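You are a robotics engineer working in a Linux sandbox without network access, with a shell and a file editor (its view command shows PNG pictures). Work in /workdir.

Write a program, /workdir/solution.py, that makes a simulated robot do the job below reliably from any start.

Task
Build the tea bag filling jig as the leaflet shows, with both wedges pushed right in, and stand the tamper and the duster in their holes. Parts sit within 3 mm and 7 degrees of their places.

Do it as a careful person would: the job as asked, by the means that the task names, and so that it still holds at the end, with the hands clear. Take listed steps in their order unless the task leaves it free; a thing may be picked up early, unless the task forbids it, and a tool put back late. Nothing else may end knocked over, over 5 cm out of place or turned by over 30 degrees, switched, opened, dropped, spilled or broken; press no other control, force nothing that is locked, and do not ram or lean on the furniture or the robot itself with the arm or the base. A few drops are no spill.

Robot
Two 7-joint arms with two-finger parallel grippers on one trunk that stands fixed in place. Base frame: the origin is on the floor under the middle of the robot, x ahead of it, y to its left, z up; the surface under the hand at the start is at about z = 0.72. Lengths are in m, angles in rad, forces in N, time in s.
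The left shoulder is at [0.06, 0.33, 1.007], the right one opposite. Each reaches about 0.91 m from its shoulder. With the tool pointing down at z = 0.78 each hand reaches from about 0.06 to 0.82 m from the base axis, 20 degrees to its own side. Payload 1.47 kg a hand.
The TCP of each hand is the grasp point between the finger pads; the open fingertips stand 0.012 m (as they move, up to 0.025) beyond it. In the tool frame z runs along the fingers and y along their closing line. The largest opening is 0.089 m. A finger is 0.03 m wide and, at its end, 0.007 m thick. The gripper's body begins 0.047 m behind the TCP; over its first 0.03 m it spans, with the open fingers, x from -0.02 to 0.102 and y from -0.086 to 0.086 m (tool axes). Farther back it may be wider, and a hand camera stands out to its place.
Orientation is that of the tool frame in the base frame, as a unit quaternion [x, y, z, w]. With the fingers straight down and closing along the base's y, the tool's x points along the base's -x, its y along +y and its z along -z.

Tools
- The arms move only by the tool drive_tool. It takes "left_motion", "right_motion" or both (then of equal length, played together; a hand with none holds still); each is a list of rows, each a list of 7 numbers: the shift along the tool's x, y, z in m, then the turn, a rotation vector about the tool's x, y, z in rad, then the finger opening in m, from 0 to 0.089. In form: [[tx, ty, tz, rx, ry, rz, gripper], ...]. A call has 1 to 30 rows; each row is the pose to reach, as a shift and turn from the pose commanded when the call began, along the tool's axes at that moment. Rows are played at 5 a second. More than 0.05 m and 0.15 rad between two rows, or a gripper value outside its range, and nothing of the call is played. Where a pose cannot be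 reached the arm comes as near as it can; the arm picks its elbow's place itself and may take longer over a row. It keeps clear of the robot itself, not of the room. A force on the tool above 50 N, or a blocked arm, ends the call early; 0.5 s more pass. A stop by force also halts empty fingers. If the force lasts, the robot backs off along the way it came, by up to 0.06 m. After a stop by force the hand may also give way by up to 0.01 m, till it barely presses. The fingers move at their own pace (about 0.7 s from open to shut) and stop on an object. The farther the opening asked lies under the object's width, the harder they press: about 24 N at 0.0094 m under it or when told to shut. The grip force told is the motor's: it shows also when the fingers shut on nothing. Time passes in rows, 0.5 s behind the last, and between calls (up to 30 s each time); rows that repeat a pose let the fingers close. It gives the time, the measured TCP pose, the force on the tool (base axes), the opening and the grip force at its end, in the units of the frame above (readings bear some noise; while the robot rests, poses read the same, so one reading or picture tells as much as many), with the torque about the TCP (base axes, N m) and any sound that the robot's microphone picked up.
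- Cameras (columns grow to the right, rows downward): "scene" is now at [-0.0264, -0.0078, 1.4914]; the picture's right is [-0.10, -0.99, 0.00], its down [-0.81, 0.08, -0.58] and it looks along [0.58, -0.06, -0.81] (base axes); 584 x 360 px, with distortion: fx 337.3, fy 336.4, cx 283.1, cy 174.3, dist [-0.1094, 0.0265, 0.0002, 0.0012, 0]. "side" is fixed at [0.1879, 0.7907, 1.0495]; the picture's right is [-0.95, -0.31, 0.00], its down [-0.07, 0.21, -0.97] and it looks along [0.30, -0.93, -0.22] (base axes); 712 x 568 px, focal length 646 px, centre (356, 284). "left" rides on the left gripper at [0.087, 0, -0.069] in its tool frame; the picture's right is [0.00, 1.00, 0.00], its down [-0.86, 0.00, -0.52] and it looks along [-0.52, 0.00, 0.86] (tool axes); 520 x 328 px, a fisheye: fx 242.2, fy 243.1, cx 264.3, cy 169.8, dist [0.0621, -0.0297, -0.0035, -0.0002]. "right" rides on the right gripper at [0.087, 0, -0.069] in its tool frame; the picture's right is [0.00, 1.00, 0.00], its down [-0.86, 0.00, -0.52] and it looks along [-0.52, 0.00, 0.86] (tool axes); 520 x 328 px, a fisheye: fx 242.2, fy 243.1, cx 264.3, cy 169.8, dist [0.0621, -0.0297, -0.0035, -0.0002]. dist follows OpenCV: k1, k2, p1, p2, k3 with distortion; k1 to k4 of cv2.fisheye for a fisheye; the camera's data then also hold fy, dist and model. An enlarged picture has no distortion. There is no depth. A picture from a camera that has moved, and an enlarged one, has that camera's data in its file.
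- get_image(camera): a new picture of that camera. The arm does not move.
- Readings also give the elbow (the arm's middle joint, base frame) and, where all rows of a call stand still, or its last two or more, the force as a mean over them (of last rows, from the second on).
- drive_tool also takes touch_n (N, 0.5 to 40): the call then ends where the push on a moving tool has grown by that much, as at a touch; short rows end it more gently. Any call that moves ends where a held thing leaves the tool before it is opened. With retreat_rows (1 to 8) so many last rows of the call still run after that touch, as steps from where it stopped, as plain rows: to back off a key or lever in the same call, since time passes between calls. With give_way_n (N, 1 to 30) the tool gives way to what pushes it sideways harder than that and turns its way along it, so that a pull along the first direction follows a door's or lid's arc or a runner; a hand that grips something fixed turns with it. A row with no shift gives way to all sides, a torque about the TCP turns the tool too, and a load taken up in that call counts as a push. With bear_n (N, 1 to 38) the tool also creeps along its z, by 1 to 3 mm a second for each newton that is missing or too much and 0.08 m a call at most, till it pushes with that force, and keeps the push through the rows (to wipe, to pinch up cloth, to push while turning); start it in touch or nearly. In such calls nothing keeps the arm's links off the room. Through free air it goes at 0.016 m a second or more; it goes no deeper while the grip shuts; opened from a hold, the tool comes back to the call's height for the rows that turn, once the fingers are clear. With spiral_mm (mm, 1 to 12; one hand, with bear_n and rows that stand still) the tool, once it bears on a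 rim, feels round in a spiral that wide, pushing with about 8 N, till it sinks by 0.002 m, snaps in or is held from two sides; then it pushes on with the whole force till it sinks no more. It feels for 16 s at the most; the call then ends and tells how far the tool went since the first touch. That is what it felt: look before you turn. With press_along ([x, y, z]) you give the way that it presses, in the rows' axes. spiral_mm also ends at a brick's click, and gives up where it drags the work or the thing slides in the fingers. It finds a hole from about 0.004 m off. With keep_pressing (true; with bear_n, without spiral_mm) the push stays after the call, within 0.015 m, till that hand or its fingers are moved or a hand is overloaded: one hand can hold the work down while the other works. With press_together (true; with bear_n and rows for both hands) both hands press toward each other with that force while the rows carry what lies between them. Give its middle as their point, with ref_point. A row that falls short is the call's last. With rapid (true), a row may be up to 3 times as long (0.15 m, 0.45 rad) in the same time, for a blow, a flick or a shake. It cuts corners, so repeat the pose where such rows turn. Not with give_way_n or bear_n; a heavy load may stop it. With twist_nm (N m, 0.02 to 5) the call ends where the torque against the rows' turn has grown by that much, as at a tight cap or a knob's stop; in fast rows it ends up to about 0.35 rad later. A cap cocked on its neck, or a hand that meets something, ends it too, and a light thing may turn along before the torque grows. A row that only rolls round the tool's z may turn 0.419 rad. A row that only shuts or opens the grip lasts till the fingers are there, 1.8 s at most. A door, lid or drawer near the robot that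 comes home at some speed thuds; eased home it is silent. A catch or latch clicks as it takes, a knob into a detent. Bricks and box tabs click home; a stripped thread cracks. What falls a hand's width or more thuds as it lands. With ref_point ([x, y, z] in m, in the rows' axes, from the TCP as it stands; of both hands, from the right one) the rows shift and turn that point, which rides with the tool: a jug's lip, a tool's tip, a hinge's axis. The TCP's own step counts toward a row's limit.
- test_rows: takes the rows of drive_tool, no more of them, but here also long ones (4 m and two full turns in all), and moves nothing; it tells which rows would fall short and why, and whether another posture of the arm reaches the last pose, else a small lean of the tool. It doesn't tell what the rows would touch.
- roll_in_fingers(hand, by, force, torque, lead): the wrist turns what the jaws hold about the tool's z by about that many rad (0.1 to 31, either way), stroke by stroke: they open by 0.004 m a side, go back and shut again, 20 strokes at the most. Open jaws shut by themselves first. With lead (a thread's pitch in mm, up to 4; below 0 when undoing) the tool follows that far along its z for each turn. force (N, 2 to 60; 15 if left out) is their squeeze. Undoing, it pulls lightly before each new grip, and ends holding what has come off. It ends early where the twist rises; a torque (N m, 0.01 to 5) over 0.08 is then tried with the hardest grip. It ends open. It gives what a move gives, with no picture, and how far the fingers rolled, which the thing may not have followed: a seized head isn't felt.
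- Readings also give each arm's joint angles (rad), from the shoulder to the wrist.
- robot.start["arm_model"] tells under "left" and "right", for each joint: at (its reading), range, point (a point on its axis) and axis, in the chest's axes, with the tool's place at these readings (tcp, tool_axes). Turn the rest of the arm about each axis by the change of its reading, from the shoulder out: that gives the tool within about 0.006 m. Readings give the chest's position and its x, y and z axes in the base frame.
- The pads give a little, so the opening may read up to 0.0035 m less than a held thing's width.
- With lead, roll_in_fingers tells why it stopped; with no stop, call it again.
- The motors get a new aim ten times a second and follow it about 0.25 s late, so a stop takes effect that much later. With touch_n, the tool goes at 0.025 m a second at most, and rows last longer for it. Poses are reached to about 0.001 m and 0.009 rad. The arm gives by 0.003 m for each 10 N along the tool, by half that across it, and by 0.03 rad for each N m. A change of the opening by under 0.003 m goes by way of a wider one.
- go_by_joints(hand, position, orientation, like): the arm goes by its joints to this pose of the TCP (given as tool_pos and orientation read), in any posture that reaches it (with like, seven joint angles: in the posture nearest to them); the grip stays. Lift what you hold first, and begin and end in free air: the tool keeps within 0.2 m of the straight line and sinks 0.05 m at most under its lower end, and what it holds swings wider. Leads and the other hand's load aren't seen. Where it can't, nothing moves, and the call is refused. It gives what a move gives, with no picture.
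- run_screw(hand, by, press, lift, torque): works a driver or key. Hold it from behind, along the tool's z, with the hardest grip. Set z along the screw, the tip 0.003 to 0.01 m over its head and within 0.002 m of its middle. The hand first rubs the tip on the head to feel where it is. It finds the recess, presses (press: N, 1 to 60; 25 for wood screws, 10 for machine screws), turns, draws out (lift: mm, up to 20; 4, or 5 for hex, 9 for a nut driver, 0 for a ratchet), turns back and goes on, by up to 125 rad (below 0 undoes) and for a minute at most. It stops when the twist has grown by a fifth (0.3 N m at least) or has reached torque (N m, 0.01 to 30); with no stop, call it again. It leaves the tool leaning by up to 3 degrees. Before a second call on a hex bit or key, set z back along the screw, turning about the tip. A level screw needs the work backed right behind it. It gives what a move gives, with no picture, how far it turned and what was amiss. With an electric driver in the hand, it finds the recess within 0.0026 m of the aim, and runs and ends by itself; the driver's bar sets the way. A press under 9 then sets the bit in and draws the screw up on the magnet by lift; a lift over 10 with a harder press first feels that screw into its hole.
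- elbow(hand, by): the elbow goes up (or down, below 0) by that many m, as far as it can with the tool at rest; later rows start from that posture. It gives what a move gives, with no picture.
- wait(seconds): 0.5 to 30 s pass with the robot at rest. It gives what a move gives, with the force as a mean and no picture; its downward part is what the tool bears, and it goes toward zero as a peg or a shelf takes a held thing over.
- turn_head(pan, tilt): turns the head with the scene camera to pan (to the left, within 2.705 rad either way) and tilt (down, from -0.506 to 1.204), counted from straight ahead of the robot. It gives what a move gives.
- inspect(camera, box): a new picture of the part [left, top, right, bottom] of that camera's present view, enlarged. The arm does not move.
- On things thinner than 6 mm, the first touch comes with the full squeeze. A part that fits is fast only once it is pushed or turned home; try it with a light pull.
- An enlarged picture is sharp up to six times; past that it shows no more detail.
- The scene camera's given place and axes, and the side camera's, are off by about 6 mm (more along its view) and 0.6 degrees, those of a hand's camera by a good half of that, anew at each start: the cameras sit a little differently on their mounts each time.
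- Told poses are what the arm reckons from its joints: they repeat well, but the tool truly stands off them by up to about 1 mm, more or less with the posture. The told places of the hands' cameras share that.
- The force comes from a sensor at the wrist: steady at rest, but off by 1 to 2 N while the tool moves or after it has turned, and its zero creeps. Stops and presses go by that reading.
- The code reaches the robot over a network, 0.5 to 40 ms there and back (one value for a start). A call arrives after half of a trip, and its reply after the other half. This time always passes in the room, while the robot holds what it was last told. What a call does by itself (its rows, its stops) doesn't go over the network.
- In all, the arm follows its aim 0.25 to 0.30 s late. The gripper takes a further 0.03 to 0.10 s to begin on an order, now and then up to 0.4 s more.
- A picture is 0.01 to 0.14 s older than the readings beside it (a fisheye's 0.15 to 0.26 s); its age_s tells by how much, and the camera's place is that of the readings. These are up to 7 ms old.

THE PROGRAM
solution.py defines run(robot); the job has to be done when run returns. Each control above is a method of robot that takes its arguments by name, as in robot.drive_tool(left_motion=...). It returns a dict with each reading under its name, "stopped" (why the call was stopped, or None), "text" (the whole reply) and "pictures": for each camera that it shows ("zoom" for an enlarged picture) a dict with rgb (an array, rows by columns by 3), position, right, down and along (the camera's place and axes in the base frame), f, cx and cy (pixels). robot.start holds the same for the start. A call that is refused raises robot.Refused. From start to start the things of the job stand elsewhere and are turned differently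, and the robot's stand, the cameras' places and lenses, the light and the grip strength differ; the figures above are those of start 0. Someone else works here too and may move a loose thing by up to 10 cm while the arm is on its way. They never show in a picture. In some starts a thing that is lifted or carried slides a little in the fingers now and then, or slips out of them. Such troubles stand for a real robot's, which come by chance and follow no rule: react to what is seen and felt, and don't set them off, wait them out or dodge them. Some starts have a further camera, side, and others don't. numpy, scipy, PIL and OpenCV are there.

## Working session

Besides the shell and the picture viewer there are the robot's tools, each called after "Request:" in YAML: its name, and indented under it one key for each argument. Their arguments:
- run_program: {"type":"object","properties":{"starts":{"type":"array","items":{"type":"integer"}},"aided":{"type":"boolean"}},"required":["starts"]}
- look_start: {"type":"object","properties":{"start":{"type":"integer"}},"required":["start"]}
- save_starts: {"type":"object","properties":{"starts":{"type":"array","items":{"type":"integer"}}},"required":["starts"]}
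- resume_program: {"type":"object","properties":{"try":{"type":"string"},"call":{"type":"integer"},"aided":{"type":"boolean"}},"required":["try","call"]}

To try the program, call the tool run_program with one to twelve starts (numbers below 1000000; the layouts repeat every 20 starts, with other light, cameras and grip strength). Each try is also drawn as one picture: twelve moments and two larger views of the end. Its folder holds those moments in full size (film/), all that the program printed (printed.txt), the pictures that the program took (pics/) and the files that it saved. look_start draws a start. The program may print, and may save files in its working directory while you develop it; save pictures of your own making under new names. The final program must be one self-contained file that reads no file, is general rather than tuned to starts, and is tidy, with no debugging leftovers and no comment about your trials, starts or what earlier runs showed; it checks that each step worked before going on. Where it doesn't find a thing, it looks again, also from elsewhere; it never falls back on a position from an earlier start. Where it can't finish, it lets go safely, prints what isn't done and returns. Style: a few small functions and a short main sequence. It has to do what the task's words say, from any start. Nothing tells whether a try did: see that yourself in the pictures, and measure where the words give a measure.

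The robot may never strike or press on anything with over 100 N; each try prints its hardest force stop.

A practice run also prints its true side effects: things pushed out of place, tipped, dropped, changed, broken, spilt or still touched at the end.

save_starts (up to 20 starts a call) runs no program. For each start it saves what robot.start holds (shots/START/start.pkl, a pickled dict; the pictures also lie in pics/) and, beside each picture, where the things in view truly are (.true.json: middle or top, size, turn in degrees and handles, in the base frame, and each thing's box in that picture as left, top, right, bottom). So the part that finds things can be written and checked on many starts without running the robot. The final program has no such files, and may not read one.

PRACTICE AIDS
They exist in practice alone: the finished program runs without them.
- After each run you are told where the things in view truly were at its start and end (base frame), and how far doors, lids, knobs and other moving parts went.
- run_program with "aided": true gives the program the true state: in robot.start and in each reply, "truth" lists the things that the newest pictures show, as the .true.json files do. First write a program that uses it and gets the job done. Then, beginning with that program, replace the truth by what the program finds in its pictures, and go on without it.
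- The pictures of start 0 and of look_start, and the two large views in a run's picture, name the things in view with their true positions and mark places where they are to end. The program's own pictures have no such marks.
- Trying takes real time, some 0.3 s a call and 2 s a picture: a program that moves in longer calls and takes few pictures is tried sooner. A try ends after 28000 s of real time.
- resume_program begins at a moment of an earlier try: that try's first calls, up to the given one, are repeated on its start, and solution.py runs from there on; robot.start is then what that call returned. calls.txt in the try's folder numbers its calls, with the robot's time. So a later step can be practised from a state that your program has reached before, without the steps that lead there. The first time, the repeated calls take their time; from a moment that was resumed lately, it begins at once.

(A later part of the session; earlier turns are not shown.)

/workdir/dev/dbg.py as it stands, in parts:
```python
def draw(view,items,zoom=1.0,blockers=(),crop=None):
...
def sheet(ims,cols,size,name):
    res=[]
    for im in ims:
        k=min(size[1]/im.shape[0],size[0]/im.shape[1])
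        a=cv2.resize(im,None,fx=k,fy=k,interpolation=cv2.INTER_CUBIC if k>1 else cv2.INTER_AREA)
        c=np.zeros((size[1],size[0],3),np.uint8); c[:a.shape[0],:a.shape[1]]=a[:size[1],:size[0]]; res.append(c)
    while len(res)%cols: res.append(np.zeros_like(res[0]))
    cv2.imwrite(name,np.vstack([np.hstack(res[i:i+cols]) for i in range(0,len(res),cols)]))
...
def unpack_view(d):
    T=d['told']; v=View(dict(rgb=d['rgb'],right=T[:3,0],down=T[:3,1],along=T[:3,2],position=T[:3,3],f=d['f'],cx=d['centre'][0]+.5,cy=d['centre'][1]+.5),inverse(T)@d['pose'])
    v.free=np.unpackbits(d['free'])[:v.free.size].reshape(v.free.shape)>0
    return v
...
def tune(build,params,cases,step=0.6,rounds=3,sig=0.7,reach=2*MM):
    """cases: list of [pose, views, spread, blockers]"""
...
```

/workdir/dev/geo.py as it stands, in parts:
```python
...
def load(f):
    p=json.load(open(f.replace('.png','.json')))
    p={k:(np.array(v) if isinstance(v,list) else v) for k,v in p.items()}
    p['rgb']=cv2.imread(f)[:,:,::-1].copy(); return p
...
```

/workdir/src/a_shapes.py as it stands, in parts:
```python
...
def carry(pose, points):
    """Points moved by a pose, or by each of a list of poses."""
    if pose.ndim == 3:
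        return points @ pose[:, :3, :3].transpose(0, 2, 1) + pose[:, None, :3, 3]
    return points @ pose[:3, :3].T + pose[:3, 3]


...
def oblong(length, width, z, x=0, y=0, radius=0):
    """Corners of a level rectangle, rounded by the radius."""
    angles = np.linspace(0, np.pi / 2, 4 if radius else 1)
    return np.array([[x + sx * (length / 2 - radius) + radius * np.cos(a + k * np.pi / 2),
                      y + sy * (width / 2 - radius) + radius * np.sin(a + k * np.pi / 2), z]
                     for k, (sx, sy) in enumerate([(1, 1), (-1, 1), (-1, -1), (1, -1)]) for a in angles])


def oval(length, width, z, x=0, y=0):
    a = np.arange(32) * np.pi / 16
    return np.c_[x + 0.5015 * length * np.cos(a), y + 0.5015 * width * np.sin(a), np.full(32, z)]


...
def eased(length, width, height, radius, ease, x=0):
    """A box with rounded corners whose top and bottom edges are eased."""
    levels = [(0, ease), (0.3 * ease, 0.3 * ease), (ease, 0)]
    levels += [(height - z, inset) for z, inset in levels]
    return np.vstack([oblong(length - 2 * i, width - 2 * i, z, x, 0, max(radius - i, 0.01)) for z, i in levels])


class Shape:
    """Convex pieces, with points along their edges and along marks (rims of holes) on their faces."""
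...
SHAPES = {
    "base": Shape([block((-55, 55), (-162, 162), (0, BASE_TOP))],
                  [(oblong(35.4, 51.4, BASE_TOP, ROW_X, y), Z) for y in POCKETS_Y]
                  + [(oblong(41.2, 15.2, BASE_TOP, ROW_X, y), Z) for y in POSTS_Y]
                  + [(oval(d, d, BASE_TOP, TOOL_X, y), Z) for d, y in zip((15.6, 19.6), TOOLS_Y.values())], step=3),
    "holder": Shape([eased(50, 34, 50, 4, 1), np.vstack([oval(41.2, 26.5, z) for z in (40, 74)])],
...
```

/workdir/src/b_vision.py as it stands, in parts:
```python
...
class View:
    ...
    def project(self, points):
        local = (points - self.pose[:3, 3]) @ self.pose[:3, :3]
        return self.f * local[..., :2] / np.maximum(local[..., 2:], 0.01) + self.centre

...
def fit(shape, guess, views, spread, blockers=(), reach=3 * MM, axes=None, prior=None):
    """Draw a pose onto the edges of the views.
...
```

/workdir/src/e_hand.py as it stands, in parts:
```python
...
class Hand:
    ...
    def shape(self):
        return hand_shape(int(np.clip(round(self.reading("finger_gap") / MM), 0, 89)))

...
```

```bash
cd /workdir; cat src/f_bench.py src/g_survey.py src/h_find.py
```

```text
# ---------------------------------------------------------------- the bench: what is known, and getting about

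class Bench:
    """The two hands, the jig's pose and all things on the table."""

    def __init__(self, robot):
        self.robot, self.readings = robot, dict(robot.start)
        self.hands = [Hand(robot, name, self.readings) for name in ("right", "left")]
        self.jig, self.things, self.surveyed = None, [], False
        self.mounts = {camera: np.eye(4) for camera in ("scene", "right", "left")}
        self.head, self.sightings = None, []

    def enlarge(self, camera, box):
        picture = self.robot.inspect(camera=camera, box=[int(v) for v in box])["pictures"]["zoom"]
        balls = np.vstack([hand.joints.balls(hand.reading("joint angles")[None])[0] for hand in self.hands])
        return View(picture, self.mounts[camera]).mask([(hand.shape, hand.pose) for hand in self.hands], balls)

    def look(self, camera, points):
        """An enlarged picture of the points."""
        lens = self.robot.start["pictures"][camera]
        poses = {"scene": self.head, **{hand.name: hand.pose @ LENS for hand in self.hands}}
        local = carry(inverse(poses[camera] @ self.mounts[camera]), points)
        radius = np.arctan2(np.linalg.norm(local[:, :2], axis=1), local[:, 2])[:, None]
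        radius = np.tan(np.minimum(radius, 1)) if camera == "scene" else radius
        pixels = lens["f"] * unit(local[:, :2]) * radius * (1 + lens["dist"][0] * radius ** 2) + (lens["cx"], lens["cy"])
        size, edge = np.array(lens["rgb"].shape[1::-1]), np.array([0 if camera == "scene" else 70, 0])
        low, high = np.maximum(pixels.min(axis=0) - 6, edge), np.minimum(pixels.max(axis=0) + 6, size - edge)
        middle = np.clip((low + high) / 2, 30, size - 30)
        return self.enlarge(camera, np.r_[np.minimum(low, middle - 30), np.maximum(high, middle + 30)])

    def of_kind(self, kind, seated=False):
        return [thing for thing in self.things if thing.kind == kind and thing.seated == seated]

    def bodies(self, *but):
        """All that stands on the table, without the things named and those in a hand."""
        held = [hand.load for hand in self.hands]
        found = [thing.body for thing in self.things if thing not in but and thing not in held]
        return found if self.surveyed else found + [(UNSURVEYED, self.jig)]

    def walls(self, hand):
        return [(SURROUNDINGS, self.jig), (PARKED[-hand.side], np.eye(4))]

    def room(self, hand, poses, angles):
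        """For each posture: the gap of hand and load to the things on the table, and of the whole arm to the walls."""
        dots = np.vstack([hand.shape.dots] + ([carry(hand.grasp, SHAPES[hand.load.kind].dots)] if hand.load else []))
        dots, walls = carry(poses, dots), self.walls(hand)
        return (np.minimum(least_gaps(dots, self.bodies(), 0.04), dots[..., 2].min(axis=1) - self.jig[2, 3]),
                np.minimum(least_gaps(dots, walls, 0.04), link_room(hand.joints, angles, walls)))

    def lifts(self, hand, pose, seed=None):
        """Some poses in free air straight above a pose, with their joint angles."""
        poses = np.array([shifted(pose, Z * height) for height in np.arange(0, 0.25, 0.02)])
        angles, costs = hand.joints.solve(poses, seed)
        if seed is not None:
            angles[0], costs[0] = seed, 0
        free = np.isfinite(costs) & (self.room(hand, poses, angles)[0] > 0.024)
        return list(zip(poses[free], angles[free]))[:7:2]

    def shortfall(self, hand, postures):
        """By how much the arm comes nearer to things than wanted while its joints run through the postures."""
        path = np.vstack([np.linspace(a, b, 2 + int(np.max(np.abs(b - a) * (30, 30, 20, 30, 15, 15, 6))))
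                          for a, b in zip(postures, postures[1:])])
        poses, share = hand.joints.forward(path)[0], np.linspace(0, 1, len(path))
        if poses[:, 2, 3].min() < poses[[0, -1], 2, 3].min() - 0.04:
            return np.inf
        table, walls = self.room(hand, poses, path)
        ends = np.minimum(walls[0] + 0.05 * share, walls[-1] + 0.05 * (1 - share))
        if table.min() < 0.014 or walls.min() < min(0.005, ends.min() - 0.003):
            return np.inf
        return max(0, np.max(np.minimum(ends, 0.025) - walls), 0.02 - table.min())

    def route(self, hand, goal):
        """A way to a pose: up, across by the joints (if need be with a detour), and down."""
        pairs = list(product(self.lifts(hand, hand.aim, hand.reading("joint angles")), self.lifts(hand, goal)))
        pairs.sort(key=lambda pair: pair[0][0][2, 3] + pair[1][0][2, 3])
        chance, best = np.random.default_rng(0), (np.inf, None)
        for trial in range(150 if pairs else 0):
            route = list(pairs[trial % len(pairs)])
            if trial >= len(pairs):
                via = route[0][1] + (route[1][1] - route[0][1]) * chance.uniform(0, 1, 7)
                via += chance.normal(0, 0.2, 7) * (1, 1, 0, 1, 0, 0, 0)
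                route.insert(1, (hand.joints.forward(via[None])[0][0], via))
                if not np.isfinite(hand.joints.solve(route[1][0][None], via)[1][0]):
                    continue
            best = min(best, (self.shortfall(hand, [angles for _, angles in route]), route), key=lambda b: b[0])
            if best[0] <= 0.0002 * max(5, trial - len(pairs)):
                break
        if best[1] is None:
            raise Trouble(f"the {hand.name} hand has no free way")
        return best[1]

    def go(self, hand, goal):
        route, hand.parked = self.route(hand, goal), False
        stop = route[0][0][2, 3] > hand.aim[2, 3] + MM and hand.move(route[0][0], speed=0.15)
        for pose, angles in route[1:]:
            stop = stop or hand.swing(pose, angles)
        stop = stop or (route[-1][0][2, 3] > goal[2, 3] + MM and hand.move(goal))
        if stop:
            raise Trouble(f"the {hand.name} hand was stopped on its way: {stop}")

    def travel(self, hand, goal):
        """Bring a hand to a pose in free air, with the other one out of the way."""
        for other in self.hands:
            if other is not hand:
                self.park(other)
        self.go(hand, goal)

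    def park(self, hand):
        if not hand.parked:
            y = 0.38 if hand.side > 0 else np.clip(self.jig[1, 3] - 0.36, -0.44, -0.37)
            self.go(hand, frame((0.26, y, 1.06), Z * np.pi) @ POINTING_DOWN)
            hand.parked = True

    def vantage(self, hand, target, heading, distance):
        """A free pose from which the hand's camera looks at the target, about along the heading."""
        options = []
        for swerve, pitch, scale in product((0, -20, 20, -45, 45), (65, 55, 75, 45), (1, 0.85, 1.15)):
            pose = frame(turn=Z * (heading + swerve * DEG)) @ frame(turn=Y * (pitch - 59) * DEG) @ POINTING_DOWN
            pose = shifted(pose, target - carry(pose @ LENS, Z * distance * scale))
            options.append((pose, abs(swerve) / 40 + abs(pitch - 65) / 30 + 3 * abs(scale - 1)))
        poses = np.array([pose for pose, _ in options])
        angles, costs = hand.joints.solve(poses)
        table, walls = self.room(hand, poses, angles)
        costs += np.where((table > 0.035) & (walls > 0.02), [cost for _, cost in options], np.inf)
        return poses[costs.argmin()] if np.isfinite(costs.min()) else None

# ---------------------------------------------------------------- finding the things

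def outline(pose, xs, ys, zs):
    return carry(pose, block(xs, ys, zs) * MM)


def nearby(pose, reach, step, turns=(0,)):
    """Poses on a level grid round a pose, each turned by each of the angles."""
    span = np.arange(-reach, reach + step / 2, step)
    poses = np.array([frame(pose[:3, 3], Z * turn) @ shifted(pose, -pose[:3, 3]) for turn in turns])
    poses = np.repeat(poses[None], len(span) ** 2, axis=0)
    poses[:, :, :2, 3] += np.array(list(product(span, span)))[:, None]
    return poses.reshape(-1, 4, 4)


def find_base(bench):
    """The jig's rough pose from the head's camera."""
    shape = SHAPES["base"]
    height, width = bench.robot.start["pictures"]["scene"]["rgb"].shape[:2]
    for pan, tilt in ((-0.15, 0.95), (-0.4, 0.9), (0.15, 0.9)):
        bench.hands[0].call("turn_head", pan=pan, tilt=tilt)
        bench.hands[0].rest()
        view = bench.enlarge("scene", (0.25 * width, 0.15 * height, 0.75 * width, 0.75 * height))
        poses = nearby(frame((0.6, -0.05, TABLE_Z)), 0.26, 0.008)
        pose = poses[scores(shape, poses, [view], 8 * MM).argmax()]
        poses = nearby(pose, 0.012, 0.003, np.arange(-8, 9, 2) * DEG)
        match = fit(shape, poses[scores(shape, poses, [view], 4 * MM).argmax()], [view],
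                    (0.02, 0.02, 0.001, 0.002, 0.002, 0.1), reach=5 * MM)
        if match.quality > 0.55:
            bench.head = view.told
            return match.pose
    raise Trouble("the jig's base is not to be seen")


def calibrate(bench, camera, view):
    """With one more view of the base, work out anew the jig's pose and how the cameras sit on their mounts."""
    shape, poses = SHAPES["base"], nearby(bench.jig, 0.036, 0.003)
    match = fit(shape, poses[scores(shape, poses, [view], 3 * MM).argmax()], [view],
                (0.02, 0.02, 0.01, 0.02, 0.02, 0.03), reach=5 * MM)
    if match.quality < 0.65 or match.seen < 0.25:
        return
    points = shape.points[view.visible(shape, match.pose)[::12]]
    bench.sightings.append((camera, view, points, view.project(carry(match.pose, points))))
    spreads = np.ravel([np.repeat((3 * MM, 0.3 * DEG), 3) * (2 if name == "scene" else 1) for name in bench.mounts])

    def unpack(values):
        mounts = [frame(v[:3], v[3:]) for v in values[4:].reshape(-1, 6)]
        return frame(values[:3], Z * values[3]), dict(zip(bench.mounts, mounts))

    def errors(values):
        jig, mounts = unpack(values)
        misses = [values[4:] / spreads, [(values[2] - TABLE_Z) / (0.5 * MM)]]
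        for name, seen, points, pixels in bench.sightings:
            seen.pose = seen.told @ mounts[name]
            misses.append((seen.project(carry(jig, points)) - pixels).ravel() * 6 / np.sqrt(len(points)))
        return np.concatenate(misses)

    bench.jig, bench.mounts = unpack(least_squares(errors, np.r_[bench.jig[:3, 3], 0, 0 * spreads], x_scale=0.01).x)


def table_pictures(bench, hands):
    """Pictures of the table, each with its camera: from the head, and from the hands in three directions."""
    for hand in bench.hands[::-1]:
        bench.park(hand)
    for y in (-290, 0, 270):
        yield "scene", bench.look("scene", outline(bench.jig, TABLE_X, (y - 180, y + 180), (0, 100)))
    for hand in hands:
        for heading, y, ys in ((15, 220, (20, 440)), (90, 250, (0, 440)), (-80, 170, (-160, 400))):
            target = carry(bench.jig, np.array([-80, hand.side * y, 0]) * MM)
            pose = bench.vantage(hand, target, hand.side * heading * DEG, 0.45)
            if pose is not None:
                bench.travel(hand, pose)
                hand.rest()
                yield hand.name, bench.look(hand.name, outline(bench.jig, TABLE_X, hand.side * np.array(ys), (0, 60)))


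def first_views(bench):
    """Find the base, calibrate the cameras on it, and return views of the whole table."""
    bench.jig, pictures = find_base(bench), []
    for camera in bench.mounts:
        calibrate(bench, camera, bench.look(camera, carry(bench.jig, SHAPES["base"].corners * 1.2)))
    for camera, view in table_pictures(bench, bench.hands[::-1]):
        calibrate(bench, camera, view)
        pictures.append((camera, view))
    for camera, view in pictures:
        view.pose = view.told @ bench.mounts[camera]
    return [view for _, view in pictures]


WOOD, BLUE, RED, BROWN, GREY = (0.3, 1.0), (-2, -0.25), (0.7, 2), (0.12, 0.8), (-0.15, 0.15)     # ranges of warmth

# For each kind: how many there are, the turn after which it looks the same, its colour, and points (mm) that show it.
LOOKS = {
    "bar": (1, 180, WOOD, [(0, 0, 11), *block((-165, -62, 62, 165), (-20, 20), (11,))]),
    "tool rack": (1, 360, WOOD, [(0, 0, 23), *block((-22, 22), (-100, -55, 58, 100), (23,))]),
    "funnel rack": (1, 90, WOOD, [(0, 0, 29), *block((-52, 52), (-20, 20), (29,)), *block((-20, 20), (-52, 52), (29,))]),
    "upright": (2, 180, WOOD, [(0, 0, 90), (0, 0, 121), *block((0,), (-14, 14), (35, 85))]),
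    "holder": (4, 180, BLUE, [(0, 0, 10), *block((-19, 19), (-11, 11), (10,))]),
    "duster": (1, 0, RED, [(0, 0, 45), (0, 0, 32)]),
    "tamper": (1, 0, BROWN, [(0, 0, 82), (0, 0, 55)]),
    "funnel": (4, 0, GREY, [(0, 0, 65), (0, 0, 45)]),
    "wedge": (2, 360, BROWN, [(10, 0, 10), (15, 0, 6), (-5, 0, 5)]),
}
RACK_PLACES = {"upright": [("tool rack", (0, y, 4), np.pi / 2) for y in (85, 30)],
               "tamper": [("tool rack", (0, -25, 4), 0)], "duster": [("tool rack", (0, -80, 4), 0)],
               "funnel": [("funnel rack", place, 0) for place in block((-42, 42), (-42, 42), (4,))]}


def coloured(views, points, colour):
    """The share of sightings in which each set of points has the colour."""
    tints = warmth(views, points)
    return np.sum((tints > colour[0]) & (tints < colour[1]), axis=(0, 2)) / (np.isfinite(tints).sum(axis=(0, 2)) + 0.1)


def candidates(bench, kind, views, step):
    """Poses on the table at which the views' colours allow a thing of this kind."""
    _, period, colour, cores = LOOKS[kind]
    cores, least = np.array(cores) * MM, {BLUE: 0.35, WOOD: 0.7}.get(colour, 0.6)
    spots = product(np.arange(*TABLE_X, step / MM), np.arange(*TABLE_Y, step / MM), [cores[0, 2] / MM])
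    spots = carry(bench.jig, np.array(list(spots))[:, None] * MM)
    spots = spots[(coloured(views, spots, colour) > 0.7 * least) & (least_gaps(spots, bench.bodies(), 0.01) > 2 * MM)]
    turns = np.arange(0, max(period, 1) * DEG, min(1.2 * step / SHAPES[kind].radius, 15 * DEG))
    poses = np.repeat([[frame(turn=Z * turn) @ frame(-cores[0]) for turn in turns]], len(spots), axis=0)
    poses[:, :, :3, 3] += spots
    poses = poses.reshape(-1, 4, 4)
    poses = poses[coloured(views, carry(poses, cores), colour) > least] if len(poses) else poses
    return np.vstack([poses, *((rack.pose @ frame(np.array(place) * MM, Z * turn))[None]
                               for name, place, turn in RACK_PLACES.get(kind, ()) for rack in bench.of_kind(name))])


def find(bench, kind, views, count):
    """The best matches of a kind that do not run into the things already known."""
    shape, known = SHAPES[kind], bench.bodies()
    step = 0.008 if shape.radius > 0.08 else 0.005
    poses, marks = shortlist(shape, candidates(bench, kind, views, step), views, step)
    middles, matches, found = carry(poses, shape.middle[None])[:, 0], [], []
    while len(matches) < 2 * count + 3 and np.any(marks > 0.15):
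        best = marks.argmax()
        marks[np.linalg.norm(middles - middles[best], axis=1) < max(0.015, 0.25 * shape.radius)] = 0
        match = fit(shape, poses[best], views, (0.01, 0.01, 0.0005, 0.005, 0.005, 0.2), known, 1.2 * step)
        matches.append((scores(shape, match.pose[None], views, 2.5 * MM)[0] + match.quality, match))
    for mark, match in sorted(matches, key=lambda pair: -pair[0]):
        upper = carry(match.pose, shape.dots[shape.dots[:, 2] > shape.high[2] / 2])
        room = least_gaps(upper[None], known + [thing.body for thing in found], 0.01)[0]
        if DEBUG: print("   ", kind, round(mark, 2), round(match.quality, 2), round(room * 1000), fmt(inverse(bench.jig) @ match.pose))  #dev
        if len(found) < count and mark > 0.95 and room > -4 * MM:
            found.append(Thing(kind, match.pose))
    return found


def survey(bench):
    views = first_views(bench)
    bench.things, bench.surveyed = [Thing("base", bench.jig, seated=True)], True
    for kind, (count, *_) in LOOKS.items():
        bench.things += find(bench, kind, views, count)
```

```bash
cd /workdir; cat dev/L.py dev/dbg.py dev/x_run.py dev/t11.py; ls runs/012_start3; cat runs/012_start3/log.txt | cut -c1-220 | tail -60
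```

```text
import os
os.environ['OPENBLAS_NUM_THREADS']='1'; os.environ['OMP_NUM_THREADS']='1'
import cv2; cv2.setNumThreads(1)
import glob,pickle,sys
for _f in sorted(glob.glob('/workdir/src/*.py'))+['/workdir/dev/dbg.py']:
    exec(compile(open(_f).read(),_f,'exec'))
np.set_printoptions(suppress=True,linewidth=200)
def draw(view,items,zoom=1.0,blockers=(),crop=None):
    im=cv2.resize(view.rgb.astype(np.uint8)[:,:,::-1],None,fx=zoom,fy=zoom,interpolation=cv2.INTER_CUBIC).copy()
    allpx=[]
    for it in items:
        shape,pose=it[:2]; col=it[2] if len(it)>2 else (0,255,0)
        idx=view.visible(shape,pose,[b for b in blockers if b[1] is not pose])
        px=(view.project(carry(pose,shape.points[idx]))+0.5)*zoom-0.5; allpx.append(px)
        for u,v in px: cv2.circle(im,(int(round(u*16)),int(round(v*16))),10,col,-1,cv2.LINE_AA,4)
    if crop is not None:
        px=np.vstack(allpx); lo=np.maximum(px.min(0)-crop,0).astype(int); hi=(px.max(0)+crop).astype(int); im=im[lo[1]:hi[1],lo[0]:hi[0]]
    return im
def sheet(ims,cols,size,name):
    res=[]
    for im in ims:
        k=min(size[1]/im.shape[0],size[0]/im.shape[1])
        a=cv2.resize(im,None,fx=k,fy=k,interpolation=cv2.INTER_CUBIC if k>1 else cv2.INTER_AREA)
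        c=np.zeros((size[1],size[0],3),np.uint8); c[:a.shape[0],:a.shape[1]]=a[:size[1],:size[0]]; res.append(c)
    while len(res)%cols: res.append(np.zeros_like(res[0]))
    cv2.imwrite(name,np.vstack([np.hstack(res[i:i+cols]) for i in range(0,len(res),cols)]))
def fmt(T): return f"{np.round(T[:3,3]*1000,1)} {np.round(turn_of(T)/DEG,2)}"
KIND={'jig base':'base','bag holder':'holder','upright':'upright','funnel bar':'bar','locking wedge':'wedge','leaf funnel':'funnel','leaf tamper':'tamper','leaf duster':'duster'}
def true_pose(t):
    k=KIND[t['name']]
    return k,frame([*t['centre'][:2],t['foot_top_z'][0]],Z*DEG*(t['yaw']+(90 if k=='base' else 0)))
def truth_of(start):
    import json,glob
    T={}
    for f in glob.glob(f'/workdir/shots/{start%20}/pics/*.true.json'):
        for t in json.load(open(f))['things']: T[(t['name'],tuple(t['centre']))]=t
    return [true_pose(t) for t in T.values()]
import pickle
def log(*a):
    with open('log.txt','a') as f: print(*a,file=f)
def save(n,o): pickle.dump(o,open(n+'.pkl','wb'))
def pack(v): return dict(rgb=v.rgb.astype(np.uint8),told=v.told,pose=v.pose,f=v.f,centre=v.centre,free=np.packbits(v.free))
def unpack_view(d):
    T=d['told']; v=View(dict(rgb=d['rgb'],right=T[:3,0],down=T[:3,1],along=T[:3,2],position=T[:3,3],f=d['f'],cx=d['centre'][0]+.5,cy=d['centre'][1]+.5),inverse(T)@d['pose'])
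    v.free=np.unpackbits(d['free'])[:v.free.size].reshape(v.free.shape)>0
    return v
def load_pic(path):
    import json
    d=json.load(open(path.replace('.png','.json'))); d['rgb']=cv2.imread(path)[:,:,::-1].copy(); return d
class Spy:
    def __init__(s,robot): s._r=robot; s.start=robot.start; s.Refused=robot.Refused; s.n=0; s.last=robot.start
    def __getattr__(s,name):
        def f(**a):
            try: r=getattr(s._r,name)(**a)
            except s._r.Refused as e: log('   REFUSED',name,str(e)[:300]); raise
            s.n+=1; s.last=r
            h=a.get('hand') or ('left' if 'left_motion' in a else 'right' if 'right_motion' in a else None)
            if h:
                o={k:v for k,v in a.items() if k not in('hand','left_motion','right_motion','position','orientation','like')}
                row=np.round(np.array(a[h+'_motion'][-1])*1000,1).tolist() if name=='drive_tool' else ''
                log(f"   #{s.n} {r['clock']:.0f}s {h[0]} {name[:5]} {row} {o or ''} -> {np.round(np.array(r[h+'_tool_pos'])*1000,1).tolist()} F{np.round(r[h+'_wrist_force'],1).tolist()} g{r[h+'_finger_gap']*1000:.1f} q{np.round(r[h+'_joint angles'],2).tolist()} {(r['stopped'] or '')[:150]}")
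            for k in ('sound','sounds'):
                if r.get(k): log('   SOUND',r[k])
            return r
        return f
def load_data(i):
    d=pickle.load(open(f'/workdir/data/{i}.pkl','rb')); return d['jig'],[unpack_view(v) for v in d['views']]
def sharpness(shape,pose,views,blockers=(),sig=0.7):
    a=b=0
    for v in views:
        idx=v.visible(shape,pose,blockers)
        if len(idx)<5: continue
        px,n,st=v.trace(carry(pose,shape.points[idx]),shape.tangents[idx]@pose[:3,:3].T)
        off,clear=edge_offsets(v,px,n,3*sig+0.5); w=st*shape.lengths[idx]
        a+=np.sum(w*clear*np.exp(-off**2/2/sig**2)); b+=w.sum()
    return a/max(b,1e-9)
def tune(build,params,cases,step=0.6,rounds=3,sig=0.7,reach=2*MM):
    """cases: list of [pose, views, spread, blockers]"""
    def score(p,keep=False):
        sh=build(**p); t=0
        for c in cases:
            m=fit(sh,c[0],c[1],c[2],c[3],reach=reach); t+=sharpness(sh,m.pose,c[1],c[3],sig)
            if keep: c[0]=m.pose
        return t/len(cases)
    for r in range(rounds):
        s0=score(params,True)
        for k in params:
            lo,hi=(score({**params,k:params[k]+d}) for d in(-step,step))
            cur=lo-2*s0+hi
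            d=np.clip(step*(lo-hi)/(2*cur),-1.5*step,1.5*step) if cur<0 else step*np.sign(hi-lo)
            s1=score({**params,k:params[k]+d})
            if s1>s0: params[k]+=d; s0=s1
        print(round(s0,3),{k:round(float(v),2) for k,v in params.items()},flush=True); step*=0.7
    return params
DEBUG=False

KEPT=[0]
def keep(tag,kind,pose,views,hand,bench):
    KEPT[0]+=1
    save(f'k{KEPT[0]:03d}_{tag}_{kind}',dict(kind=kind,pose=pose,views=[pack(v) for v in views],tool=hand.pose,jig=bench.jig,things=[(t.kind,t.pose,t.seated) for t in bench.things if t is not hand.load],clock=bench.readings['clock']))
def run(robot):
    t0=time.time(); robot=Spy(robot); bench=Bench(robot)
    try:
        survey(bench); log([(t.kind,fmt(inverse(bench.jig)@t.pose)) for t in bench.things])
        assemble(bench)
    except Trouble as e: print('TROUBLE',e)
    print('real',round(time.time()-t0))
exec(open('/workdir/dev/L.py').read())
DEBUG=len(sys.argv)==2
for i in map(int,sys.argv[1:]):
    st=pickle.load(open(f'shots/{i}/start.pkl','rb'))
    class R: start=st
    b=Bench(R); b.jig,vs=load_data(i); b.surveyed=True; b.things=[Thing('base',b.jig,True)]
    T=truth_of(i); out=[]
    for kind in LOOKS:
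        t=time.time(); f=find(b,kind,vs,LOOKS[kind][0]); b.things+=f
        errs=[]
        for k,p in T:
            if k==kind:
                if not f: errs.append(999); continue
                n=min(f,key=lambda t:np.linalg.norm(t.pose[:3,3]-p[:3,3]))
                errs.append(min(np.abs(carry(n.pose@s,SHAPES[k].corners)-carry(p,SHAPES[k].corners)).max() for s in (spins(k)))*1000 if SPINS[k]<5 else np.linalg.norm(n.pose[:3,3]-p[:3,3])*1000)
        out.append(f"{kind[:8]}:{len(f)} {max(errs,default=0):.1f} ({time.time()-t:.0f}s)")
    print(i,*out,flush=True)
calls.txt
film
film.png
k001_pick_holder.pkl
k002_held_holder.pkl
k003_held_holder.pkl
k004_seated_holder.pkl
k005_pick_holder.pkl
k006_held_holder.pkl
log.txt
pics
printed.txt
solution.py
   #7 7s l go_by   -> [259.6, 380.2, 1059.3] F[2.5, -2.8, -1.7] g88.9 q[-0.24, -0.96, -0.0, 2.5, -0.0, 1.6, -0.24] 
   #8 12s r go_by   -> [259.6, -439.8, 1059.3] F[1.0, -0.2, -0.1] g88.9 q[-0.5, -0.88, -0.0, 2.47, 0.0, 1.55, -0.5] 
   #12 16s l go_by   -> [399.5, 75.7, 1049.2] F[0.3, -0.1, 0.1] g88.9 q[0.53, -0.13, 0.06, 1.93, 0.09, 1.41, -2.3] 
   #15 20s l go_by   -> [509.3, 22.3, 1049.6] F[1.8, -1.6, -1.0] g88.9 q[0.52, 0.18, 0.06, 1.6, 0.08, 1.31, -1.02] 
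   #18 26s l go_by   -> [489.6, 164.8, 1049.4] F[1.5, -1.7, -1.2] g88.9 q[0.5, -0.02, -0.09, 1.82, -0.09, 1.4, 2.18] 
   #21 31s l go_by   -> [260.0, 380.0, 1060.2] F[2.5, -2.8, -1.9] g88.9 q[-0.23, -0.96, -0.01, 2.5, -0.01, 1.6, -0.24] 
   #22 34s r go_by   -> [417.7, -271.1, 1049.3] F[0.1, 0.1, 0.0] g88.9 q[0.14, -0.33, -0.02, 2.13, 0.06, 1.42, -2.42] 
   #25 37s r go_by   -> [511.6, -252.7, 1050.2] F[0.6, -0.2, 0.2] g88.9 q[0.06, -0.08, 0.05, 1.9, 0.12, 1.32, -1.48] 
   #28 43s r go_by   -> [489.8, -394.5, 1050.1] F[0.4, 0.0, 0.1] g88.9 q[-0.2, -0.15, 0.1, 1.96, -0.09, 1.33, 1.66] 
[('base', '[ 0. -0.  0.] [0. 0. 0.]'), ('bar', '[-103.9  -62.8    0.5] [ 1.000e-01 -5.000e-02  8.884e+01]'), ('tool rack', '[  41.7 -304.1   -0. ] [ 0.13 -0.02  0.08]'), ('funnel rack', '[-2.780e+01  2.539e+02 -1.000e-01
PLAN holder [ 20. -93.   8.] [ 0.  0. 90.] right 0.0
   #31 69s r go_by   -> [553.5, -409.6, 842.3] F[0.4, 0.1, 0.0] g88.9 q[-0.16, 0.26, 0.0, 2.1, -0.0, 0.78, 0.28] 
   #32 71s r drive [0.0, 0.0, 0.0, 0.0, 0.0, 0.0, 50.0]  -> [553.4, -409.6, 842.5] F[1.2, -0.3, 0.3] g49.9 q[-0.16, 0.26, 0.0, 2.09, -0.0, 0.78, 0.28] 
pick holder right moved [ 1.1 -0.1 -0.3] [-0.05  0.26  0.54] 0.94 0.94
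   #34 75s r drive [-1.1, -0.5, 69.9, 1.3, 1.5, -10.5, 50.0] {'touch_n': 6} -> [552.4, -408.1, 773.1] F[-0.2, -0.1, -0.1] g49.9 q[-0.16, 0.4, 0.0, 2.13, -0.0, 0.61, 0.27] 
   #35 76s r drive [0.0, 0.0, 0.0, 0.0, 0.0, 0.0, 22.0]  -> [552.4, -408.1, 773.3] F[0.1, 0.0, 0.2] g34.1 q[-0.16, 0.4, 0.0, 2.13, -0.0, 0.61, 0.27] 
   #36 78s r drive [0.0, -0.1, -60.0, -0.0, -0.0, 0.0, 22.0]  -> [552.1, -408.1, 832.5] F[-0.2, -0.2, -0.7] g34.1 q[-0.16, 0.28, 0.0, 2.1, -0.0, 0.76, 0.27] 
   #37 80s r go_by   -> [609.5, -207.6, 839.3] F[-0.4, -0.3, -0.3] g34.1 q[0.24, 0.45, -0.03, 1.82, 0.02, 0.87, 1.77] 
   #38 81s r drive [0.0, -0.0, 20.0, 0.0, 0.0, 0.0, 22.0]  -> [609.7, -207.2, 820.4] F[-0.7, 0.1, -0.1] g34.1 q[0.24, 0.48, -0.03, 1.84, 0.02, 0.82, 1.77] 
  reg right [ 0.8  1.2 -0.9] [0.   0.17 0.05] 0.89 0.45 370
  reg scene [ 0.9 -0.1 -1. ] [0.06 0.08 0.03] 0.89 0.59 1768
  held [-0.1  1.2  0.7] [0.01 0.2  0.13] vs seat [ 0.1  0.3 39.1] [-0.34 -0.13 -0.04] 0.64 0.61
     single [ 0.6  0.3 38.6] [-0.38  0.01  0.07]
     single [-0.3  0.3 39. ] [-0.1  -0.03 -0.14]
   #42 84s r drive [0.0, -0.6, 13.1, -5.9, 2.2, -0.7, 22.0]  -> [609.4, -206.8, 806.2] F[-0.4, -0.2, -0.1] g34.1 q[0.25, 0.51, -0.03, 1.83, 0.02, 0.81, 1.78] 
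  at [ 0.2  0.7 25.4] [ 0.31  0.36 -0.04]
  reg right [ 0.6  1.3 -0.9] [-0.16  0.11  0.03] 0.82 0.52 310
  reg scene [ 0.9 -0.1 -1. ] [0.06 0.08 0.03] 0.89 0.58 1768
  held [ 0.3 -0.2  0.2] [ 0.25 -0.56  0.04] vs seat [ 0.4  0.3 25.2] [ 0.06 -0.2  -0.08] 0.76 0.6
     single [ 0.6  0.3 24.6] [ 0.03  0.66 -0.06]
     single [-0.1  0.6 25.5] [ 0.34  0.31 -0.12]
   #46 86s r drive [0.2, -0.2, 6.2, 1.1, 3.5, -1.3, 22.0]  -> [609.5, -206.6, 800.4] F[-1.0, 0.1, 0.1] g34.1 q[0.25, 0.52, -0.03, 1.83, 0.02, 0.79, 1.78] 
  at [ 0.6  0.2 19.2] [ 0.06 -0.2  -0.08]
   #47 88s r drive [0.3, -0.2, 22.2, 1.1, 3.5, -1.3, 22.0] {'touch_n': 6} -> [610.7, -207.1, 781.3] F[0.0, 0.7, 0.5] g34.1 q[0.25, 0.56, -0.04, 1.83, 0.02, 0.76, 1.78] stopped in row 6 (right hand): the force on the tool
  in [-0.2 -1.   0.1] [ 0.06  0.12 -0.08] short 0.1
   #48 89s r drive [0.0, 0.0, 0.0, 0.0, 0.0, 0.0, 40.0]  -> [610.3, -208.0, 781.6] F[0.4, 0.1, -0.3] g40.0 q[0.25, 0.56, -0.04, 1.83, 0.02, 0.76, 1.78] 
   #49 90s r drive [0.5, 0.4, -50.0, -0.0, 0.0, -0.0, 40.0]  -> [609.1, -207.9, 831.4] F[0.3, -0.4, -0.4] g40.0 q[0.26, 0.47, -0.04, 1.82, 0.01, 0.87, 1.78] 
  reg right [ 0.6  1.3 -1.2] [0.03 0.3  0.03] 0.97 0.65 443
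  reg scene [ 0.7  0.  -0.8] [0.05 0.09 0.03] 0.89 0.58 1768
  seated [-0.6 -0.6  1. ] [-0.23 -0.09  0.04] 0.77 0.8
PLAN holder [ 20. -31.   8.] [ 0.  0. 90.] right 0.13
   #53 95s r drive [0.4, 0.3, -40.0, -0.0, 0.0, -0.0, 40.0]  -> [608.9, -208.1, 871.5] F[0.4, -0.3, -0.3] g40.0 q[0.26, 0.41, -0.04, 1.78, 0.01, 0.96, 1.78] 
   #54 98s r go_by   -> [405.0, -326.2, 862.7] F[0.5, -0.2, -0.2] g40.0 q[0.02, -0.26, -0.01, 2.64, 0.0, 0.76, 0.13] 
   #55 99s r drive [0.0, -0.0, 20.0, 0.0, -0.0, 0.0, 40.0]  -> [405.3, -326.0, 842.5] F[0.6, -0.2, 0.2] g40.0 q[0.02, -0.21, -0.01, 2.66, 0.0, 0.69, 0.13] 
   #56 100s r drive [0.0, 0.0, 0.0, 0.0, 0.0, 0.0, 50.0]  -> [405.1, -326.0, 842.5] F[0.2, -0.2, 0.2] g49.9 q[0.02, -0.21, -0.01, 2.66, 0.0, 0.69, 0.13] 
pick holder right moved [ 2.2 -1.  -0.4] [-0.2   0.18  2.24] 0.84 0.94
   #58 104s r drive [-2.2, -1.0, 70.2, 1.1, 2.5, -35.9, 50.0] {'touch_n': 6} -> [402.8, -325.0, 771.9] F[0.1, 0.1, -0.3] g49.9 q[0.02, 0.01, -0.01, 2.71, 0.0, 0.43, 0.09] 
   #59 105s r drive [0.0, 0.0, 0.0, 0.0, 0.0, 0.0, 22.0]  -> [402.9, -325.0, 772.1] F[0.5, 0.3, 0.0] g34.1 q[0.02, 0.01, -0.01, 2.71, 0.0, 0.43, 0.09] 
   #60 106s r drive [0.1, -0.0, -40.0, 0.0, 0.0, 0.0, 22.0]  -> [402.4, -324.9, 812.5] F[-0.1, -0.2, -0.6] g34.1 q[0.02, -0.13, -0.01, 2.7, 0.0, 0.57, 0.1] 
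   #61 109s r go_by   -> [609.0, -144.5, 899.7] F[0.3, -0.2, -1.3] g34.1 q[0.36, 0.43, -0.04, 1.67, 0.01, 1.04, 1.88] 
   #62 110s r drive [0.0, 0.0, 80.0, 0.0, 0.0, 0.0, 22.0]  -> [609.2, -145.1, 820.0] F[-0.1, 0.1, -0.1] g34.1 q[0.36, 0.53, -0.04, 1.75, 0.02, 0.86, 1.88] 
  reg right [ 0.7  0.6 -0.9] [ 0.07 -0.04 -0.  ] 0.87 0.19 368
  reg scene [ 1.1 -0.1 -1. ] [0.04 0.09 0.01] 0.89 0.69 1773
  held [0.1 0.5 1.1] [-0.24 -0.26  0.32] vs seat [-0.1  0.4 38.3] [ 0.15 -0.02  0.01] 0.38 0.6
     single [ 1.7 -0.  37.9] [-0.28 -1.18  0.25]
     single [-0.2  1.2 38. ] [-0.03  0.17  0.27]
```

```bash
cd /workdir; cat > dev/ov.py <<'E'
exec(open('/workdir/dev/L.py').read())
# usage: ov.py out files...   raw + overlay crops
ims=[]
for f in sys.argv[2:]:
    d=pickle.load(open(f,'rb')); bl=[(SHAPES[k],p) for k,p,s in d['things'] if np.abs(p-d['pose']).max()>0.004 or k!=d['kind']]
    for v in map(unpack_view,d['views']):
        sh=SHAPES[d['kind']]
        px=v.project(carry(d['pose'],sh.corners)); lo=np.maximum(px.min(0)-25,0).astype(int); hi=(px.max(0)+25).astype(int)
        z=max(1,min(4,480/(hi-lo).max()))
        im=draw(v,[(sh,d['pose'])],z,bl); m=cv2.resize((~v.free).astype(np.uint8),im.shape[1::-1],interpolation=cv2.INTER_NEAREST)>0
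        im[m]=(im[m]*0.7+np.array([0,0,70])).astype(np.uint8)
        l,h=(lo*z).astype(int),(hi*z).astype(int)
        ims.append(im[l[1]:h[1],l[0]:h[0]])
sheet(ims,min(4,len(ims)),(400,420),'v/'+sys.argv[1]+'.png')
E
python dev/ov.py a runs/012_start3/k00{1,2,4,5,6}*.pkl
```

```text
(no output)
```

View /workdir/v/a.png

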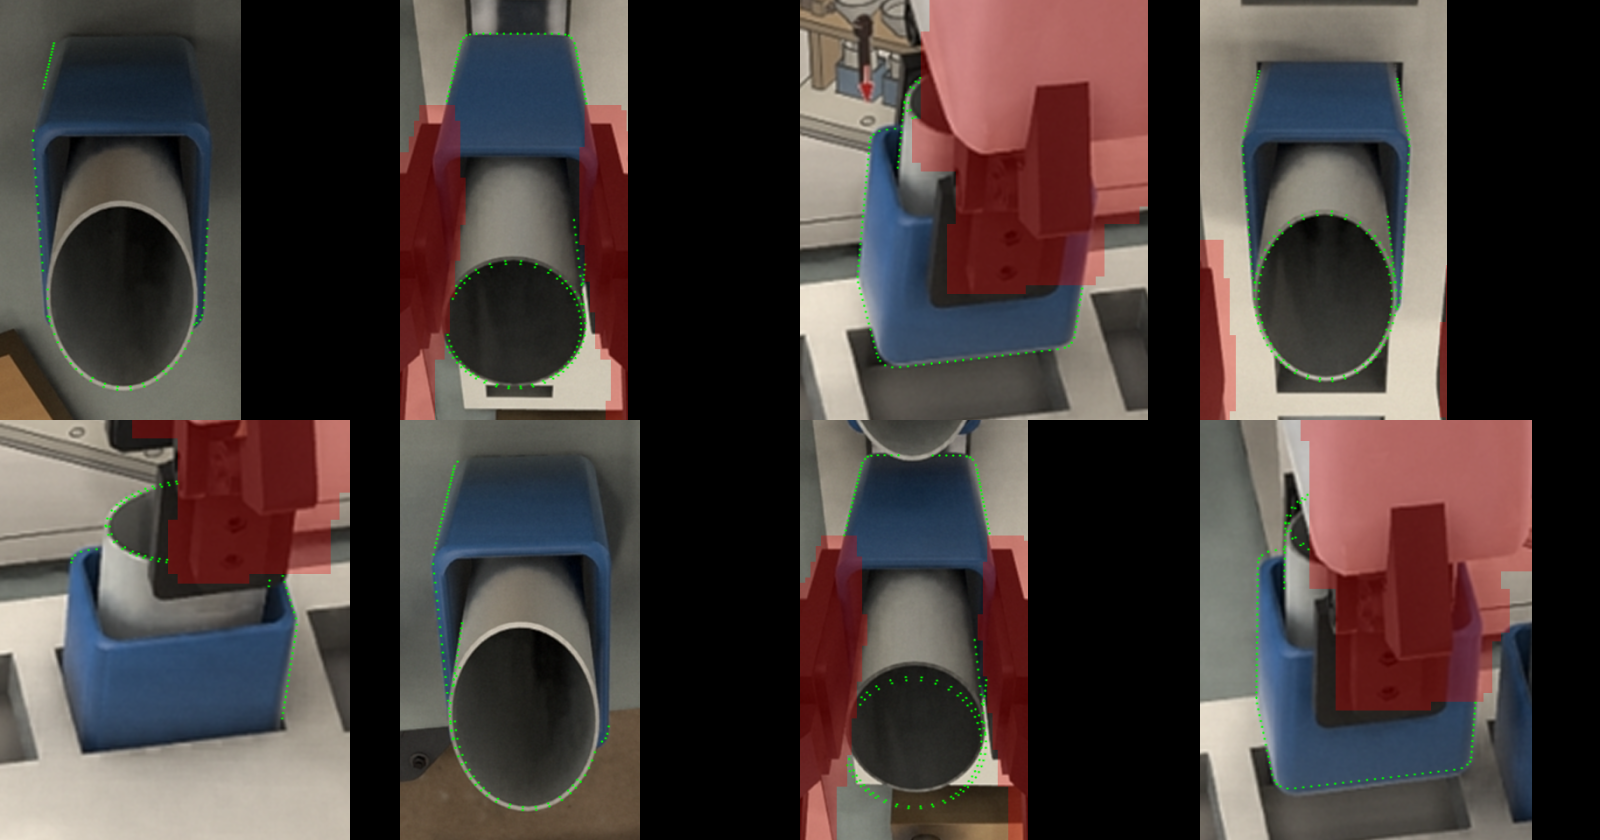

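```bash
cd /workdir; cat > dev/tu_holder.py <<'E'
exec(open('/workdir/dev/L.py').read())
def build(H,t,r,ri,e,a,b,h,w,a0,b0):
    return Shape([eased(50,34,H,r,e), np.vstack([oval(a0,b0,40),oval(a,b,h)])],
       [(oval(a-2*w,b-2*w,h),Z),(oblong(50-2*t,34-2*t,H,radius=ri),Z)])
cases=[]
for f in sorted(glob.glob('runs/012_start3/k00[1-5]*.pkl')):
    d=pickle.load(open(f,'rb'))
    bl=[(SHAPES[k],p) for k,p,s in d['things'] if np.abs(p-d['pose'])[:3,3].max()>0.01]
    sp=(0.005,0.005,0.0005,0.005,0.005,0.05) if 'pick' in f else (0.002,)*3+(0.03,)*3
    cases.append([d['pose'],[unpack_view(v) for v in d['views']],sp,bl])
p=tune(build,dict(H=50,t=2.5,r=4,ri=2,e=1,a=41.2,b=26.5,h=74,w=0.8,a0=41.2,b0=26.5),cases,step=0.5,rounds=3)
sh=build(**p); ims=[]
for c in cases:
    m=fit(sh,c[0],c[1],c[2],c[3]); print(round(m.quality,2))
    for v in c[1]: ims.append(draw(v,[(sh,m.pose)],2,c[3],crop=30))
sheet(ims,4,(400,420),'v/a.png')
E
time python dev/tu_holder.py
```

```text
0.644 {'H': 50.5, 't': 2.5, 'r': 4.75, 'ri': 1.5, 'e': 1.0, 'a': 41.2, 'b': 26.78, 'h': 73.76, 'w': 0.8, 'a0': 41.2, 'b0': 26.5}
0.662 {'H': 50.49, 't': 2.41, 'r': 5.2, 'ri': 1.45, 'e': 0.84, 'a': 41.2, 'b': 26.78, 'h': 73.76, 'w': 0.88, 'a0': 41.55, 'b0': 26.5}
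0.668 {'H': 50.59, 't': 2.37, 'r': 5.2, 'ri': 1.49, 'e': 0.84, 'a': 41.2, 'b': 26.85, 'h': 73.76, 'w': 0.88, 'a0': 41.55, 'b0': 26.5}
0.84
0.78
0.73
0.79
0.88
real	0m35.090s
user	0m34.882s
sys	0m0.184s
```

View /workdir/v/a.png

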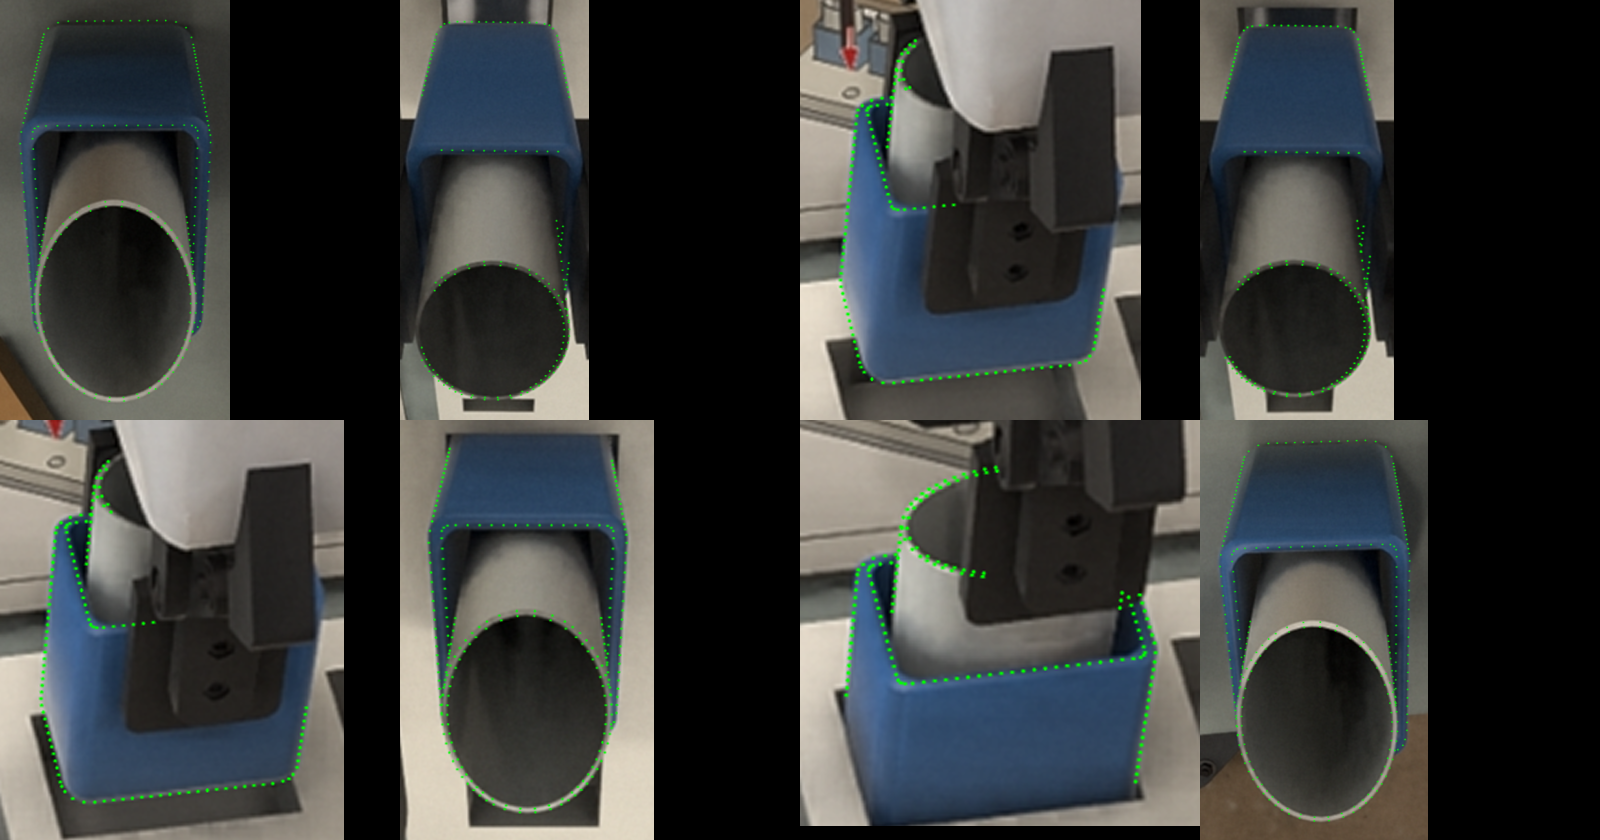

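```bash
cd /workdir; sed -i 's/dict(H=50,t=2.5,r=4,ri=2,e=1,a=41.2,b=26.5,h=74,w=0.8,a0=41.2,b0=26.5)/dict(H=50,t=3.2,r=5,ri=2.5,e=1.2,a=41.2,b=26.8,h=74,w=0.9,a0=41.2,b0=26.8)/' dev/tu_holder.py; time python dev/tu_holder.py
```

```text
0.671 {'H': 50.5, 't': 3.7, 'r': 5.0, 'ri': 2.0, 'e': 0.8, 'a': 41.2, 'b': 26.8, 'h': 74.0, 'w': 0.91, 'a0': 41.2, 'b0': 26.26}
0.681 {'H': 50.35, 't': 3.62, 'r': 5.0, 'ri': 2.0, 'e': 0.8, 'a': 41.2, 'b': 26.8, 'h': 73.76, 'w': 0.93, 'a0': 41.2, 'b0': 26.26}
0.689 {'H': 50.35, 't': 3.49, 'r': 5.0, 'ri': 2.0, 'e': 0.8, 'a': 41.2, 'b': 26.8, 'h': 73.53, 'w': 0.92, 'a0': 40.96, 'b0': 26.26}
0.93
0.79
0.72
0.79
0.93
real	0m36.663s
user	0m36.487s
sys	0m0.168s
```

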